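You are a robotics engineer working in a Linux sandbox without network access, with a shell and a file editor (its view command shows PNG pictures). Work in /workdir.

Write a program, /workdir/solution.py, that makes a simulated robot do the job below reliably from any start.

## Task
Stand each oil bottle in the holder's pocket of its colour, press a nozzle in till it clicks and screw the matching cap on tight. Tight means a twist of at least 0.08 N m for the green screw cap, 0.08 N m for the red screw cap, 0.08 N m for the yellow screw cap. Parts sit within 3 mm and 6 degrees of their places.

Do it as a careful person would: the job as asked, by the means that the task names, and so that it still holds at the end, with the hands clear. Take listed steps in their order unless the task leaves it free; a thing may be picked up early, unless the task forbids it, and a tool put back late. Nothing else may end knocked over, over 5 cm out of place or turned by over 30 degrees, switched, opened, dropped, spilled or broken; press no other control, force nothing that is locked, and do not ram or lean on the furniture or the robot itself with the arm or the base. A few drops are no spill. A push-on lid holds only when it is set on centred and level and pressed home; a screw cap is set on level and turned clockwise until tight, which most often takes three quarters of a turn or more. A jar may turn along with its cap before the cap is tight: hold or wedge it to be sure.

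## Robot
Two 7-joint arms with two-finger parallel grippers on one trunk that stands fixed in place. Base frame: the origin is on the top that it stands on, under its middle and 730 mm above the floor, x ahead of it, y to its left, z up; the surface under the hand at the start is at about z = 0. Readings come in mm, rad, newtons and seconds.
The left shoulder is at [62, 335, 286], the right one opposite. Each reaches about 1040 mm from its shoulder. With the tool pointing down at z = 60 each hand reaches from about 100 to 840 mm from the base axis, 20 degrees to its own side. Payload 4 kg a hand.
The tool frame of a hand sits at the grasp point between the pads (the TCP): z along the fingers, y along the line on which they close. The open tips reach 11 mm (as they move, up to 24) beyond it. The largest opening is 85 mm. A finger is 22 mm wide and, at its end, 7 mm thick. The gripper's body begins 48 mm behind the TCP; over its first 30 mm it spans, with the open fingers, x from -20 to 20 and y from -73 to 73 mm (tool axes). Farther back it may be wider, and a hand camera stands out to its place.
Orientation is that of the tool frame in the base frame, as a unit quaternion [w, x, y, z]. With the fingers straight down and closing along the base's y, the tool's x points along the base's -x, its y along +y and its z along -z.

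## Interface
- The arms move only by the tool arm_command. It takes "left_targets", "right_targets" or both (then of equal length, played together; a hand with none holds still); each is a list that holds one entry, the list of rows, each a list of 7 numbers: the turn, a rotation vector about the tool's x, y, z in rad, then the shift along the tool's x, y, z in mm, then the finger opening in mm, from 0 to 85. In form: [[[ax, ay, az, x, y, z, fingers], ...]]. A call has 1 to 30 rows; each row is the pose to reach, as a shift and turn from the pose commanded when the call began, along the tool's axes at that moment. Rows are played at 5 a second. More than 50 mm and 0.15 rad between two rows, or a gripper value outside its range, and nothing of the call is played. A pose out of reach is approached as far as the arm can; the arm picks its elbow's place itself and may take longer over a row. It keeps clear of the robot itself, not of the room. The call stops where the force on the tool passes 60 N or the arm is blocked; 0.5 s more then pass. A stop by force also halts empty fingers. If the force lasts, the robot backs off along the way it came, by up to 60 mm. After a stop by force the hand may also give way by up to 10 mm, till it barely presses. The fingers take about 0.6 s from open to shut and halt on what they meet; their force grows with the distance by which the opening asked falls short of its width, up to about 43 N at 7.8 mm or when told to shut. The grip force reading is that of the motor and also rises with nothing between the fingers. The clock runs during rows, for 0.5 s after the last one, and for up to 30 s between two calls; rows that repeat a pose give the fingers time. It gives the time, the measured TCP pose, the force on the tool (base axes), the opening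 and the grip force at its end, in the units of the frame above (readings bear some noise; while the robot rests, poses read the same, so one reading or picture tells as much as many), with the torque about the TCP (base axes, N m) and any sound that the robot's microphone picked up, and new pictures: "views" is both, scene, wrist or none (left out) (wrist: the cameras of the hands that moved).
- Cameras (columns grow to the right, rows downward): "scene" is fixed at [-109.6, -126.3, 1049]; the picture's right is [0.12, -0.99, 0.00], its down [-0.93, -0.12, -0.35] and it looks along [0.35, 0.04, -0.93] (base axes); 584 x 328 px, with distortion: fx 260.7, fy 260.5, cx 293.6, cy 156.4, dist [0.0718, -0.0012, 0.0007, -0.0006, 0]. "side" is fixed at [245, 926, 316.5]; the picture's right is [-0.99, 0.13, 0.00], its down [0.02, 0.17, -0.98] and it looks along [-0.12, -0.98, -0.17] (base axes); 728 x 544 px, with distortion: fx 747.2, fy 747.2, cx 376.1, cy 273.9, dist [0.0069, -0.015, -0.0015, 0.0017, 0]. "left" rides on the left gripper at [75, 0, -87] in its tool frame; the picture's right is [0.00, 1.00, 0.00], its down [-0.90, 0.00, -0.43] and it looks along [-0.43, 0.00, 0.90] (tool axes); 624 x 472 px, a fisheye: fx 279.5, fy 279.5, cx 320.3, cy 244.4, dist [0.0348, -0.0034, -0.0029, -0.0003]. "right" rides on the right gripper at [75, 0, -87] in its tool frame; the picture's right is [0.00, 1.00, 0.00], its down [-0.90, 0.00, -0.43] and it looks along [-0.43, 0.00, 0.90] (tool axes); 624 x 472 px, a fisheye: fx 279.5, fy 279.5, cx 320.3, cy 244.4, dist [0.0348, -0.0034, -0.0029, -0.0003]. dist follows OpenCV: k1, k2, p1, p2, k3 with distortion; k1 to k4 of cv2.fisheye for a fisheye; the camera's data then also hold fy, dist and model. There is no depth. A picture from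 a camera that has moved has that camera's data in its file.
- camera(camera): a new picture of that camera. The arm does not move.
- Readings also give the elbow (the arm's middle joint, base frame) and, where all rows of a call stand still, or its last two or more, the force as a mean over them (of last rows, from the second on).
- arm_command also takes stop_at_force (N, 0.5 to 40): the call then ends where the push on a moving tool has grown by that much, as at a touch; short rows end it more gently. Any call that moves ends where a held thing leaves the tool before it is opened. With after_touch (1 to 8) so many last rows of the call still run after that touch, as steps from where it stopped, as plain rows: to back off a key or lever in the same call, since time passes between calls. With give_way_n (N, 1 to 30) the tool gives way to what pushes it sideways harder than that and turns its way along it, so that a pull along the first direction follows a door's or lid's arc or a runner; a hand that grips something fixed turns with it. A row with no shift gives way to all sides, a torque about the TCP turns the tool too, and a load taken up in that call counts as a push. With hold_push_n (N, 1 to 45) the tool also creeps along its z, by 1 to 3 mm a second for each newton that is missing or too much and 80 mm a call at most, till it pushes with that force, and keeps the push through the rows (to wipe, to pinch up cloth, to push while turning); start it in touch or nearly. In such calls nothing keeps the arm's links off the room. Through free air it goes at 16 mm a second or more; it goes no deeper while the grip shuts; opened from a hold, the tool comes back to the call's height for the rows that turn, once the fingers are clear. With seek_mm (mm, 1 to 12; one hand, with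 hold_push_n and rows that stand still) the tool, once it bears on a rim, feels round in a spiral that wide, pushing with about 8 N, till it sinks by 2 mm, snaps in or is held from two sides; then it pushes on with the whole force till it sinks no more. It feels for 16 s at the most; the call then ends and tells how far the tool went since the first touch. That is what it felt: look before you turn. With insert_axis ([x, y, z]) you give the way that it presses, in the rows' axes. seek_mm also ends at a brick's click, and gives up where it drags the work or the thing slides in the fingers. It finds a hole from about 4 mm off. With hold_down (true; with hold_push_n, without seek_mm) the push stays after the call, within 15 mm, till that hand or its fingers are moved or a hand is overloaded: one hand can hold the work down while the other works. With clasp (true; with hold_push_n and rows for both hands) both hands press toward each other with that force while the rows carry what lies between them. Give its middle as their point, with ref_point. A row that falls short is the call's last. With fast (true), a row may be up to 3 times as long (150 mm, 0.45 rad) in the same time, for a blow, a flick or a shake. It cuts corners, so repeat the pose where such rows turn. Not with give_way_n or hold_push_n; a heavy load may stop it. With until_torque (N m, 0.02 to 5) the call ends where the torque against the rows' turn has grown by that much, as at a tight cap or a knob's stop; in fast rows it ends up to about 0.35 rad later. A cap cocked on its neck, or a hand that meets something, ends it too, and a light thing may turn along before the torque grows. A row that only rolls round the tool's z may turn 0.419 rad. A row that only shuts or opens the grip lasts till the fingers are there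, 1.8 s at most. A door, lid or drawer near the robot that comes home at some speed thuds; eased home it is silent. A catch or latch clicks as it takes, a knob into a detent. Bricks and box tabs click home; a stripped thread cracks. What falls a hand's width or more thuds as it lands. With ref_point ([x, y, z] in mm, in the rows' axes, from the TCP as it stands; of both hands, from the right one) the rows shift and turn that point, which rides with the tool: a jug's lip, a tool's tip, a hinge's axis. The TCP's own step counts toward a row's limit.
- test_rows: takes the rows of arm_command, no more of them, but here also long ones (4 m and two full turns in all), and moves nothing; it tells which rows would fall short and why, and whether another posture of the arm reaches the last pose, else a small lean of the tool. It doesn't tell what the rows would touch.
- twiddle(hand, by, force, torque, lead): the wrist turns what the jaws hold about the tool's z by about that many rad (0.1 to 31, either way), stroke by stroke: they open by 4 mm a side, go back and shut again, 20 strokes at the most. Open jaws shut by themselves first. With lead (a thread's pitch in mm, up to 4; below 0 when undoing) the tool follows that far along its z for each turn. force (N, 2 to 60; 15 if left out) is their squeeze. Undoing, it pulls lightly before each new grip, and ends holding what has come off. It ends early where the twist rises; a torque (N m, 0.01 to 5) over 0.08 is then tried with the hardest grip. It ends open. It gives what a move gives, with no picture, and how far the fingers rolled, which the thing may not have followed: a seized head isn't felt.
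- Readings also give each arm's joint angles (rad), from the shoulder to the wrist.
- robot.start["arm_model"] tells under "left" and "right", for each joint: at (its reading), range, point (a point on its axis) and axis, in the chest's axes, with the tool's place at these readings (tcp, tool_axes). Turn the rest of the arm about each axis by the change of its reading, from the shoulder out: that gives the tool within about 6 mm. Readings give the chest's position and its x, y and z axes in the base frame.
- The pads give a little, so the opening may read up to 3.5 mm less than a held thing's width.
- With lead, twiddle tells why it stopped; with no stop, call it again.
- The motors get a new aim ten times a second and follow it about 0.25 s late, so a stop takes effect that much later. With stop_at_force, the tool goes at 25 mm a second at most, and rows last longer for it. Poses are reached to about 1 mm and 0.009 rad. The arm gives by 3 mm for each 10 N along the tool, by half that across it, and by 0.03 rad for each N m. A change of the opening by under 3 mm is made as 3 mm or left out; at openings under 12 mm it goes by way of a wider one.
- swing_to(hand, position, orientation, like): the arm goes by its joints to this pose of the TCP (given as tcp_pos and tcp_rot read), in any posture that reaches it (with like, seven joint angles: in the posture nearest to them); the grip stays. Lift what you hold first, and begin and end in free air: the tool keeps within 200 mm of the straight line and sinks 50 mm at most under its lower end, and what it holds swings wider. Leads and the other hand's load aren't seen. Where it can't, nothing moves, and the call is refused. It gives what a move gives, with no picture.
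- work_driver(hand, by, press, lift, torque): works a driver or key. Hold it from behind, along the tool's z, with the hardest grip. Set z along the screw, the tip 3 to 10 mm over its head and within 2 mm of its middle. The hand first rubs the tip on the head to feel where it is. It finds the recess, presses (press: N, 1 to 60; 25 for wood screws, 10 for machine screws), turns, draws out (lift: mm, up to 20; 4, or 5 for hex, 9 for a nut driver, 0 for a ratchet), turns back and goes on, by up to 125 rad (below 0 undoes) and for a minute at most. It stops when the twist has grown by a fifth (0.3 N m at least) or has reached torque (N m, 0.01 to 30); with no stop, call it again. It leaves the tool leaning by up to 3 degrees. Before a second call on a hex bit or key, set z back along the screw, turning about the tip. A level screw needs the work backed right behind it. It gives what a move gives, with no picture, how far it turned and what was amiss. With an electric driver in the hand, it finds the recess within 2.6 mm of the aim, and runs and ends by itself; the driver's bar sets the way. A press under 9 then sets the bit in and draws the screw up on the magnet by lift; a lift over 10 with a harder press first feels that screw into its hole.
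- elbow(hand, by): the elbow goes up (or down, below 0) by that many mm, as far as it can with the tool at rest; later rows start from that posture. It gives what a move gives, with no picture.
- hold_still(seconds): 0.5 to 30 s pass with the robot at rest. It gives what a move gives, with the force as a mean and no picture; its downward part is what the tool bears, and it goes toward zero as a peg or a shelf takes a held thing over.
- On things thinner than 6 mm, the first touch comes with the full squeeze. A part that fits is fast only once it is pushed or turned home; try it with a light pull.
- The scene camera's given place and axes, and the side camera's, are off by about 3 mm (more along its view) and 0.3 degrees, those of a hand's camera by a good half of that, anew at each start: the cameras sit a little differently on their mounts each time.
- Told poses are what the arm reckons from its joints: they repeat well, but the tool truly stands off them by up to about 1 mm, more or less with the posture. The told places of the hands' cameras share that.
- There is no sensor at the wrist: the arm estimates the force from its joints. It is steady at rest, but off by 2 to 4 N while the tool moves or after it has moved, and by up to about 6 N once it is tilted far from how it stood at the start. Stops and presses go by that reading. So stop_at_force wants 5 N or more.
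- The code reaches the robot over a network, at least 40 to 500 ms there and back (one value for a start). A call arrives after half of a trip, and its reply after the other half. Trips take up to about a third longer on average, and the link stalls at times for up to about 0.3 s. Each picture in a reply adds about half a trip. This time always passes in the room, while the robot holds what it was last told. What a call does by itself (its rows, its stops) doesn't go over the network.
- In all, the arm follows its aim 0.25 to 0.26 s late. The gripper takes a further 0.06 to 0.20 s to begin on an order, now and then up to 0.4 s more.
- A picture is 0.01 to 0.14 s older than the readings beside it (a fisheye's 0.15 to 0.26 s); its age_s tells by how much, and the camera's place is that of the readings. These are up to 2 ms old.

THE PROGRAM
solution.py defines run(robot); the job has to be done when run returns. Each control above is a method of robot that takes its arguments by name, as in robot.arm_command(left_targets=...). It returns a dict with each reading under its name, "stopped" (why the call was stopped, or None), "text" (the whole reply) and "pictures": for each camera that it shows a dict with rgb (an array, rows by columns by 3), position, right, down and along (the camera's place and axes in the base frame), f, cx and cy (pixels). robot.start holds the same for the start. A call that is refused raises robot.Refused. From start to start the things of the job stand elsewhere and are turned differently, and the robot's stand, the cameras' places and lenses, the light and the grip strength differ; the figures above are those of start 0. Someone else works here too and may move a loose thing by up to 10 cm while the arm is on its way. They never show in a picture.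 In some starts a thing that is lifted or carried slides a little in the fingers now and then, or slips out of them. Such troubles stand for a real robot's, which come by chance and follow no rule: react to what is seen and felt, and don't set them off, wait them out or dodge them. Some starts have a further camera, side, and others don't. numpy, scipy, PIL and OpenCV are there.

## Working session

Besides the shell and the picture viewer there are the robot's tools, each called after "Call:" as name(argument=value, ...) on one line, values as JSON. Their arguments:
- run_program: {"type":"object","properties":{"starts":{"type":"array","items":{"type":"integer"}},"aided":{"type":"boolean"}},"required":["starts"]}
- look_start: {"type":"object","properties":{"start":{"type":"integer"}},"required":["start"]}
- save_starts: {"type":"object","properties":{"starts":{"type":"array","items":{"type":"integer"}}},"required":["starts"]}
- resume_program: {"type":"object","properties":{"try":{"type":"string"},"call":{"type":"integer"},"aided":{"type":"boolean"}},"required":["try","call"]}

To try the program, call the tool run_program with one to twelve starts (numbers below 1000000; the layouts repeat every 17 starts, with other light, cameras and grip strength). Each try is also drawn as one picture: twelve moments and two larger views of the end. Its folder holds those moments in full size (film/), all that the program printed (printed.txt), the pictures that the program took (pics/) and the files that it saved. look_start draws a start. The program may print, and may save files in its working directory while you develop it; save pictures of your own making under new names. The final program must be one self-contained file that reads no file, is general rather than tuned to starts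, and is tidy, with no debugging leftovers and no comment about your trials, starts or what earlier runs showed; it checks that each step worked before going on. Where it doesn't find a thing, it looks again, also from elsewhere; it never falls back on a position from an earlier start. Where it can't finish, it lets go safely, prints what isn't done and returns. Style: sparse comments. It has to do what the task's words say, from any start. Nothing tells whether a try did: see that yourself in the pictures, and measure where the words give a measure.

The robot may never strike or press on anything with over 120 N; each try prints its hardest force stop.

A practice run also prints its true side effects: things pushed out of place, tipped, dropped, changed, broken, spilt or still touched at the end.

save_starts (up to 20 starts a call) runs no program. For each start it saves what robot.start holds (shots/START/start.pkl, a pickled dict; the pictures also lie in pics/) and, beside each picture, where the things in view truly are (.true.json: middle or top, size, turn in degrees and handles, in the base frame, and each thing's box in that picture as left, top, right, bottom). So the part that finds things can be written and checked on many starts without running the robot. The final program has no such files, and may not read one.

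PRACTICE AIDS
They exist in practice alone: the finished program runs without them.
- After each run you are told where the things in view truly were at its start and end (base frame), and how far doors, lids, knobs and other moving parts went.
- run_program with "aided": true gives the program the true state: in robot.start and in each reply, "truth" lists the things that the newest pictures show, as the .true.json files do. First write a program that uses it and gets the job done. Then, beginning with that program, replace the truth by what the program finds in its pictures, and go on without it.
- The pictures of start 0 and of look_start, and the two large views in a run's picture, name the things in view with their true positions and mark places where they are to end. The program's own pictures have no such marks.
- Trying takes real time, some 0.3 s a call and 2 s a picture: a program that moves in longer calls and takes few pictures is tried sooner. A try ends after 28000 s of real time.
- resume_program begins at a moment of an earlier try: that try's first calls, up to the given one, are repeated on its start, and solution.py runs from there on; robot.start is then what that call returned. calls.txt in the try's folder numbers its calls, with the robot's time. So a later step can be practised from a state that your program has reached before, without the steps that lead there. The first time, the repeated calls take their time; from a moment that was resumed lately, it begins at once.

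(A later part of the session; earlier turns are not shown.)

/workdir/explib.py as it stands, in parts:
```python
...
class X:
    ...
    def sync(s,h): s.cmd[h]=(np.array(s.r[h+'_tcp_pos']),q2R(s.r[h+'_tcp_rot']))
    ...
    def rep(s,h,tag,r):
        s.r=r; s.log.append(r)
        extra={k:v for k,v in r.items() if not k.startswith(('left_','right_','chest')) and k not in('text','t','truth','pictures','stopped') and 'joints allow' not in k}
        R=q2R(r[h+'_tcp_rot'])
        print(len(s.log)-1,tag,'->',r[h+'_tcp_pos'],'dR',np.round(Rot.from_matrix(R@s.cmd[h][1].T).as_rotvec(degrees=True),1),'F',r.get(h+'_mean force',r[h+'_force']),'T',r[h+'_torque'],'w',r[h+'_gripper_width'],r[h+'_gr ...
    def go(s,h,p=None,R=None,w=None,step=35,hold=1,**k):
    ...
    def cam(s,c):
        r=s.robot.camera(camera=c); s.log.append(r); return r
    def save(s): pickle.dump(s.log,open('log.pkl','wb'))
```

Call:
resume_program(try="010_start6", call=150, aided=true)

```text
start 6: the program ran to its end; ended at 326 s after 42 calls; force stops 0; side effects: none; picture: runs/013_start6/film.png
truly, at the start (base frame, mm): amla oil bottle middle [174.0, 358.0, 59.0], turned -47.0 degrees; hibiscus oil bottle middle [352.0, 428.0, 59.0], turned -27.0 degrees; sesame oil bottle middle [346.0, 310.0, 59.0], turned 70.0 degrees; white nozzle middle [173.0, -73.0, 9.0], turned 151.0 degrees; green screw cap middle [137.0, 129.0, 14.0], turned -162.0 degrees; white nozzle middle [75.0, -101.0, 9.0], turned -57.0 degrees; red screw cap middle [377.0, 19.0, 14.0], turned 91.0 degrees; white nozzle middle [251.0, -72.0, 9.0], turned 121.0 degrees; yellow screw cap middle [406.0, 110.0, 14.0], turned -133.0 degrees; leaflet middle [555.0, 110.0, 133.0], turned -87.0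 degrees; nozzle stand middle [305.0, -135.0, 7.0], turned -90.0 degrees
truly, at the end (base frame, mm): amla oil bottle middle [260.0, 215.0, 67.0], turned -90.0 degrees; hibiscus oil bottle middle [259.0, 131.0, 67.0], turned -90.0 degrees; sesame oil bottle middle [346.0, 310.0, 59.0], turned 70.0 degrees; white nozzle middle [173.0, -73.0, 9.0], turned 151.0 degrees; green screw cap middle [260.0, 215.0, 136.0], turned -164.0 degrees; white nozzle middle [75.0, -101.0, 9.0], turned -57.0 degrees; red screw cap middle [377.0, 19.0, 14.0], turned 91.0 degrees; white nozzle middle [260.0, 216.0, 133.0], turned 75.0 degrees; yellow screw cap middle [406.0, 110.0, 14.0], turned -133.0 degrees; leaflet middle [555.0, 110.0, 133.0], turned -87.0 degrees; nozzle stand middle [305.0, -135.0, 7.0], turned -90.0 degrees
, 81.0] tilt10 F[-0.1, -0.6, -1.7] w46.0/0.1  
  .[18] t299.9 arm_command right {'stop_at_force': 8} p[141.1, 130.5, 26.8] tilt10 F[0.1, -1.0, -3.5] w46.0/0.1  
  .[21] t302.6 arm_command right  p[141.4, 130.7, 27.2] tilt10 F[0.1, -1.0, -3.4] w27.7/48.6  
  # width 27.7 28.0
  .[24] t305.4 arm_command right  p[150.6, 133.1, 82.0] tilt10 F[1.4, -0.8, -0.5] w27.7/49.2  
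  .[27] t310.7 arm_command right  p[246.4, 212.3, 178.8] tilt80 F[1.7, 0.6, 0.1] w27.7/49.0  
end [246.80511564 211.84482615 136.96324684] [[-0.17, -0.0, -0.98, 21.28], [0.0, 1.0, -0.0, 0.0], [0.98, 0.0, -0.17, 17.31], [0.0, 0.0, 0.0, 1.0]]
  .[30] t315.1 arm_command right {'stop_at_force': 6} p[247.0, 211.9, 140.4] tilt80 F[3.4, 2.4, 1.5] w27.7/49.0 stopped in row 13 (right hand): the force on the tool changed by as mu 
TEXT ["right joints allow a turn about the tool's z of: [3.491, -2.618]", "stopped in row 13 (right hand): the force on the tool changed by as much as was asked; the commanded pose now lies on the row's line, as far along as the tool got"]
[{'name': 'amla oil bottle', 'centre': [260.0, 216.0, 67.0], 'size': [46.0, 28.0, 118.0], 'yaw': -90.0, 'tilt': 0, 'foot_top_z': [8.0, 126.0]}, {'name': 'green screw cap', 'centre': [260.0, 216.0, 136.0], 'size': [28.0, 28.0, 39.0], 'yaw': -164.0, 'tilt': 0, 'foot_top_z': [117.0, 156.0]}]
  .[33] t317.7 arm_command right  p[247.0, 211.9, 140.3] tilt80 F[3.5, 2.9, 0.6] w40.3/0.1  
[{'name': 'amla oil bottle', 'centre': [260.0, 215.0, 67.0], 'size': [46.0, 28.0, 118.0], 'yaw': -90.0, 'tilt': 0, 'foot_top_z': [8.0, 126.0]}, {'name': 'green screw cap', 'centre': [260.0, 215.0, 136.0], 'size': [28.0, 28.0, 39.0], 'yaw': -164.0, 'tilt': 0, 'foot_top_z': [117.0, 156.0]}]
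  .[36] t320.1 arm_command right  p[194.0, 197.8, 149.8] tilt80 F[3.2, 0.8, -0.5] w40.3/0.0  
[{'name': 'amla oil bottle', 'centre': [260.0, 215.0, 67.0], 'size': [46.0, 28.0, 118.0], 'yaw': -90.0, 'tilt': 0, 'foot_top_z': [8.0, 126.0]}, {'name': 'green screw cap', 'centre': [260.0, 215.0, 136.0], 'size': [28.0, 28.0, 39.0], 'yaw': -164.0, 'tilt': 0, 'foot_top_z': [117.0, 156.0]}]
  .[39] t324.5 arm_command right  p[259.5, 215.1, 210.7] tilt0 F[1.3, 0.0, -1.9] w40.3/0.2  
[{'name': 'amla oil bottle', 'centre': [260.0, 215.0, 67.0], 'size': [46.0, 28.0, 118.0], 'yaw': -90.0, 'tilt': 0, 'foot_top_z': [8.0, 126.0]}, {'name': 'green screw cap', 'centre': [260.0, 215.0, 136.0], 'size': [28.0, 28.0, 39.0], 'yaw': -164.0, 'tilt': 0, 'foot_top_z': [117.0, 156.0]}]
real 60.853140354156494
```

```bash
cd /workdir; tail -1 runs/013_start6/calls.txt; cat > exp2.py <<'E'
def run(robot):
    x=X(robot); h='right'
    def tr():
        r=x.cam(h); print('   ',[(t['centre'],t['yaw'],t['tilt'],t['foot_top_z']) for t in r['truth'] if 'green' in t['name'] or 'amla' in t['name']])
    R=x.cmd[h][1].copy()
    x.go(h,[260,215.3,155],R,step=10); tr()
    for k in range(5):
        r=robot.twiddle(hand=h,by=4,force=20,torque=0.15,lead=3); x.sync(h); x.rep(h,'tw',r); tr()
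        print([l for l in r['text'].splitlines() if not l.startswith(('left_','right_','chest','t:','truth'))])
        if r['fingers rolled']<3.8: break
    x.w[h]=40
    x.go(h,[260,215,205],hold=3); tr()
    x.save()
E
cat explib.py exp2.py > solution.py
```

```text
192 325.6 s camera
```

Call:
resume_program(try="013_start6", call=192, aided=true)

```text
start 6: the program ran to its end; ended at 401 s after 12 calls; force stops 0; side effects: none; picture: runs/014_start6/film.png
truly, at the start (base frame, mm): amla oil bottle middle [174.0, 358.0, 59.0], turned -47.0 degrees; hibiscus oil bottle middle [352.0, 428.0, 59.0], turned -27.0 degrees; sesame oil bottle middle [346.0, 310.0, 59.0], turned 70.0 degrees; white nozzle middle [173.0, -73.0, 9.0], turned 151.0 degrees; green screw cap middle [137.0, 129.0, 14.0], turned -162.0 degrees; white nozzle middle [75.0, -101.0, 9.0], turned -57.0 degrees; red screw cap middle [377.0, 19.0, 14.0], turned 91.0 degrees; white nozzle middle [251.0, -72.0, 9.0], turned 121.0 degrees; yellow screw cap middle [406.0, 110.0, 14.0], turned -133.0 degrees; leaflet middle [555.0, 110.0, 133.0], turned -87.0 degrees; nozzle stand middle [305.0, -135.0, 7.0], turned -90.0 degrees
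truly, at the end (base frame, mm): amla oil bottle middle [260.0, 214.0, 67.0], turned -90.0 degrees; hibiscus oil bottle middle [259.0, 131.0, 67.0], turned -90.0 degrees; sesame oil bottle middle [346.0, 310.0, 59.0], turned 70.0 degrees; white nozzle middle [173.0, -73.0, 9.0], turned 151.0 degrees; green screw cap middle [260.0, 214.0, 130.0], turned -164.0 degrees; white nozzle middle [75.0, -101.0, 9.0], turned -57.0 degrees; red screw cap middle [377.0, 19.0, 14.0], turned 91.0 degrees; white nozzle middle [260.0, 215.0, 133.0], turned 76.0 degrees; yellow screw cap middle [406.0, 110.0, 14.0], turned -133.0 degrees; leaflet middle [555.0, 110.0, 133.0], turned -87.0 degrees; nozzle stand middle [305.0, -135.0, 7.0], turned -90.0 degrees
1 go right [260.  215.3 155. ]  -> [260.0, 214.9, 154.6] dR [0. 0. 0.] F [-1.0, -1.0, -1.7] T [0.2, -0.04, 0.18] w 40.3 0.1 q [0.815, 0.942, -0.909, 1.192, 0.716, 1.321, 1.733] None 327.7 
    [([260.0, 215.0, 67.0], -90.0, 0, [8.0, 126.0]), ([260.0, 215.0, 136.0], -164.0, 0, [117.0, 156.0])]
3 tw -> [259.3, 214.3, 152.9] dR [  0.3   0.  130.6] F [0.12, -0.14, 0.31] T [0.16, 0.06, -0.08] w 41.4 0.1 q [1.295, 0.77, 0.155, 1.216, -0.12, 1.169, -1.733] None 338.1 {'fingers rolled': 3.997, 'strokes': 2}
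    [([260.0, 214.0, 67.0], -93.0, 0, [8.0, 126.0]), ([260.0, 214.0, 134.0], -34.0, 0, [115.0, 154.0])]
['fingers rolled: 3.997', 'strokes: 2']
5 tw -> [259.5, 214.4, 151.2] dR [  0.   -0.3 -48.3] F [0.61, -0.02, 0.35] T [0.06, 0.25, 0.07] w 41.4 0.0 q [1.403, 0.782, 0.365, 1.23, -0.274, 1.176, -2.471] None 357.7 {'fingers rolled': 3.997, 'strokes': 2}
    [([260.0, 215.0, 67.0], -93.0, 0, [8.0, 126.0]), ([260.0, 215.0, 132.0], 97.0, 0, [113.0, 152.0])]
['fingers rolled: 3.997', 'strokes: 2']
7 tw -> [259.7, 214.2, 149.9] dR [  0.7   0.6 131.3] F [-1.7, -0.42, -1.31] T [0.02, -0.3, 0.04] w 41.4 0.1 q [1.11, 0.787, -0.202, 1.21, 0.145, 1.166, -0.463] None 386.6 {'fingers rolled': 3.997, 'strokes': 3}
    [([260.0, 215.0, 67.0], -94.0, 0, [8.0, 126.0]), ([260.0, 215.0, 130.0], -131.0, 0, [111.0, 150.0])]
['fingers rolled: 3.997', 'strokes: 3']
9 tw -> [259.6, 214.1, 149.8] dR [ -0.4  -0.1 -37. ] F [0.01, 0.35, 0.13] T [-0.08, 0.09, -0.06] w 41.4 0.0 q [1.189, 0.775, -0.044, 1.215, 0.021, 1.159, -1.025] the twist at the wrist rose to the torque asked for 399.4 {'fingers rolled': 0.384, 'strokes': 2}
    [([260.0, 214.0, 67.0], -90.0, 0, [8.0, 126.0]), ([260.0, 214.0, 130.0], -164.0, 0, [111.0, 150.0])]
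['fingers rolled: 0.384', 'strokes: 2', 'stopped: the twist at the wrist rose to the torque asked for']
11 go right [260 215 205]  -> [260.3, 214.7, 204.7] dR [ -0.4  -0.1 -37. ] F [1.62, 0.36, -1.65] T [-0.07, 0.34, -0.09] w 41.4 0.1 q [1.189, 0.73, -0.045, 1.119, 0.019, 1.3, -1.023] None 401.1 
    [([260.0, 214.0, 67.0], -90.0, 0, [8.0, 126.0]), ([260.0, 214.0, 130.0], -164.0, 0, [111.0, 150.0])]
```

```bash
cd /workdir; sed 's/ q \[[^]]*\]//' runs/014_start6/printed.txt
```

```text
1 go right [260.  215.3 155. ]  -> [260.0, 214.9, 154.6] dR [0. 0. 0.] F [-1.0, -1.0, -1.7] T [0.2, -0.04, 0.18] w 40.3 0.1 None 327.7 
    [([260.0, 215.0, 67.0], -90.0, 0, [8.0, 126.0]), ([260.0, 215.0, 136.0], -164.0, 0, [117.0, 156.0])]
3 tw -> [259.3, 214.3, 152.9] dR [  0.3   0.  130.6] F [0.12, -0.14, 0.31] T [0.16, 0.06, -0.08] w 41.4 0.1 None 338.1 {'fingers rolled': 3.997, 'strokes': 2}
    [([260.0, 214.0, 67.0], -93.0, 0, [8.0, 126.0]), ([260.0, 214.0, 134.0], -34.0, 0, [115.0, 154.0])]
['fingers rolled: 3.997', 'strokes: 2']
5 tw -> [259.5, 214.4, 151.2] dR [  0.   -0.3 -48.3] F [0.61, -0.02, 0.35] T [0.06, 0.25, 0.07] w 41.4 0.0 None 357.7 {'fingers rolled': 3.997, 'strokes': 2}
    [([260.0, 215.0, 67.0], -93.0, 0, [8.0, 126.0]), ([260.0, 215.0, 132.0], 97.0, 0, [113.0, 152.0])]
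['fingers rolled: 3.997', 'strokes: 2']
7 tw -> [259.7, 214.2, 149.9] dR [  0.7   0.6 131.3] F [-1.7, -0.42, -1.31] T [0.02, -0.3, 0.04] w 41.4 0.1 None 386.6 {'fingers rolled': 3.997, 'strokes': 3}
    [([260.0, 215.0, 67.0], -94.0, 0, [8.0, 126.0]), ([260.0, 215.0, 130.0], -131.0, 0, [111.0, 150.0])]
['fingers rolled: 3.997', 'strokes: 3']
9 tw -> [259.6, 214.1, 149.8] dR [ -0.4  -0.1 -37. ] F [0.01, 0.35, 0.13] T [-0.08, 0.09, -0.06] w 41.4 0.0 the twist at the wrist rose to the torque asked for 399.4 {'fingers rolled': 0.384, 'strokes': 2}
    [([260.0, 214.0, 67.0], -90.0, 0, [8.0, 126.0]), ([260.0, 214.0, 130.0], -164.0, 0, [111.0, 150.0])]
['fingers rolled: 0.384', 'strokes: 2', 'stopped: the twist at the wrist rose to the torque asked for']
11 go right [260 215 205]  -> [260.3, 214.7, 204.7] dR [ -0.4  -0.1 -37. ] F [1.62, 0.36, -1.65] T [-0.07, 0.34, -0.09] w 41.4 0.1 None 401.1 
    [([260.0, 214.0, 67.0], -90.0, 0, [8.0, 126.0]), ([260.0, 214.0, 130.0], -164.0, 0, [111.0, 150.0])]
```

```bash
cd /workdir
tail -6 runs/014_start6/calls.txt; cat > exp2.py <<'E'
def run(robot):
    x=X(robot); h='right'
    def tr():
        r=x.cam(h); print('   ',[(t['centre'],t['yaw'],t['tilt'],t['foot_top_z']) for t in r['truth'] if 'green' in t['name'] or 'amla' in t['name']])
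    for tq in (0.15,0.25,0.35,0.5,0.7,1.0):
        r=robot.twiddle(hand=h,by=2,force=20,torque=tq,lead=3); x.sync(h); x.rep(h,f'tw {tq}',r); tr()
        if r.get('heard'): break
    x.w[h]=41
    x.go(h,[260,215,205],hold=3); tr()
    x.save()
E
cat explib.py exp2.py > solution.py
```

```text
199 386.6 s twiddle
200 386.7 s camera
201 399.4 s twiddle
202 399.5 s camera
203 401.1 s arm_command
204 401.2 s camera
```

Call:
resume_program(try="014_start6", call=201, aided=true)

```text
start 6: the program ran to its end; ended at 480 s after 14 calls; force stops 0; side effects: none; picture: runs/015_start6/film.png
truly, at the start (base frame, mm): amla oil bottle middle [174.0, 358.0, 59.0], turned -47.0 degrees; hibiscus oil bottle middle [352.0, 428.0, 59.0], turned -27.0 degrees; sesame oil bottle middle [346.0, 310.0, 59.0], turned 70.0 degrees; white nozzle middle [173.0, -73.0, 9.0], turned 151.0 degrees; green screw cap middle [137.0, 129.0, 14.0], turned -162.0 degrees; white nozzle middle [75.0, -101.0, 9.0], turned -57.0 degrees; red screw cap middle [377.0, 19.0, 14.0], turned 91.0 degrees; white nozzle middle [251.0, -72.0, 9.0], turned 121.0 degrees; yellow screw cap middle [406.0, 110.0, 14.0], turned -133.0 degrees; leaflet middle [555.0, 110.0, 133.0], turned -87.0 degrees; nozzle stand middle [305.0, -135.0, 7.0], turned -90.0 degrees
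truly, at the end (base frame, mm): amla oil bottle middle [260.0, 215.0, 67.0], turned -93.0 degrees; hibiscus oil bottle middle [259.0, 131.0, 67.0], turned -90.0 degrees; sesame oil bottle middle [346.0, 310.0, 59.0], turned 70.0 degrees; white nozzle middle [173.0, -73.0, 9.0], turned 151.0 degrees; green screw cap middle [260.0, 215.0, 130.0], turned -168.0 degrees; white nozzle middle [75.0, -101.0, 9.0], turned -57.0 degrees; red screw cap middle [377.0, 19.0, 14.0], turned 91.0 degrees; yellow screw cap middle [406.0, 110.0, 14.0], turned -133.0 degrees; leaflet middle [555.0, 110.0, 133.0], turned -87.0 degrees; nozzle stand middle [305.0, -135.0, 7.0], turned -90.0 degrees
1 tw 0.15 -> [260.0, 214.0, 149.6] dR [  0.2   0.  -11.7] F [1.37, 0.78, -3.2] T [-0.15, 0.34, 0.12] w 42.2 0.1 q [1.213, 0.771, 0.005, 1.218, -0.017, 1.154, -1.203] the twist at the wrist rose to the torque asked for 411.2 {'fingers rolled': 0.035, 'strokes': 2}
    [([260.0, 214.0, 67.0], -91.0, 0, [8.0, 126.0]), ([260.0, 214.0, 130.0], -165.0, 0, [111.0, 150.0])]
3 tw 0.25 -> [260.5, 213.8, 149.4] dR [ 0.1  0.  -9.8] F [0.99, -0.02, -2.51] T [0.02, 0.14, 0.24] w 40.3 0.1 q [1.232, 0.768, 0.047, 1.227, -0.051, 1.147, -1.347] the twist at the wrist rose to the torque asked for 422.9 {'fingers rolled': 0.035, 'strokes': 2}
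    [([260.0, 214.0, 67.0], -91.0, 0, [8.0, 126.0]), ([260.0, 214.0, 130.0], -166.0, 0, [111.0, 150.0])]
5 tw 0.35 -> [260.4, 214.0, 149.4] dR [ -0.    0.1 -20.7] F [0.26, -0.93, 0.03] T [0.21, 0.08, 0.15] w 41.0 0.1 q [1.279, 0.768, 0.136, 1.232, -0.117, 1.147, -1.665] the twist at the wrist rose to the torque asked for 435.6 {'fingers rolled': 0.14, 'strokes': 2}
    [([260.0, 215.0, 67.0], -93.0, 0, [8.0, 126.0]), ([260.0, 215.0, 130.0], -167.0, 0, [111.0, 150.0])]
7 tw 0.5 -> [259.9, 214.1, 149.5] dR [-0.   0.1 -7.7] F [1.3, -0.86, -0.07] T [0.12, 0.18, 0.08] w 40.3 0.0 q [1.295, 0.766, 0.168, 1.234, -0.143, 1.147, -1.78] the twist at the wrist rose to the torque asked for 447.5 {'fingers rolled': 0.035, 'strokes': 2}
    [([260.0, 214.0, 67.0], -91.0, 0, [8.0, 126.0]), ([260.0, 214.0, 130.0], -166.0, 0, [111.0, 150.0])]
9 tw 0.7 -> [258.9, 214.3, 149.5] dR [ 0.4 -0.2 30.5] F [1.55, -0.62, -4.14] T [0.19, 0.29, 0.09] w 41.4 0.1 q [1.227, 0.766, 0.035, 1.232, -0.044, 1.14, -1.318] the twist at the wrist rose to the torque asked for 461.4 {'fingers rolled': 0.471, 'strokes': 2}
    [([260.0, 215.0, 67.0], -90.0, 0, [8.0, 126.0]), ([260.0, 215.0, 130.0], -164.0, 0, [111.0, 150.0])]
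11 tw 1.0 -> [258.5, 213.8, 149.0] dR [ -0.2   0.3 -53.8] F [1.05, 0.82, -1.01] T [-0.19, 0.05, 0.04] w 41.0 0.1 q [1.351, 0.764, 0.267, 1.255, -0.213, 1.136, -2.14] None 478.3 {'fingers rolled': 2.007, 'strokes': 3}
    [([260.0, 215.0, 67.0], -93.0, 0, [8.0, 126.0]), ([260.0, 215.0, 130.0], -168.0, 0, [111.0, 150.0])]
13 go right [260 215 205]  -> [260.9, 213.5, 204.9] dR [ -0.2   0.1 -53.8] F [0.41, -0.06, -1.05] T [-0.06, 0.15, -0.01] w 41.0 0.2 q [1.347, 0.714, 0.276, 1.162, -0.199, 1.278, -2.152] None 480.0 
    [([260.0, 215.0, 67.0], -93.0, 0, [8.0, 126.0]), ([260.0, 215.0, 130.0], -168.0, 0, [111.0, 150.0])]
```

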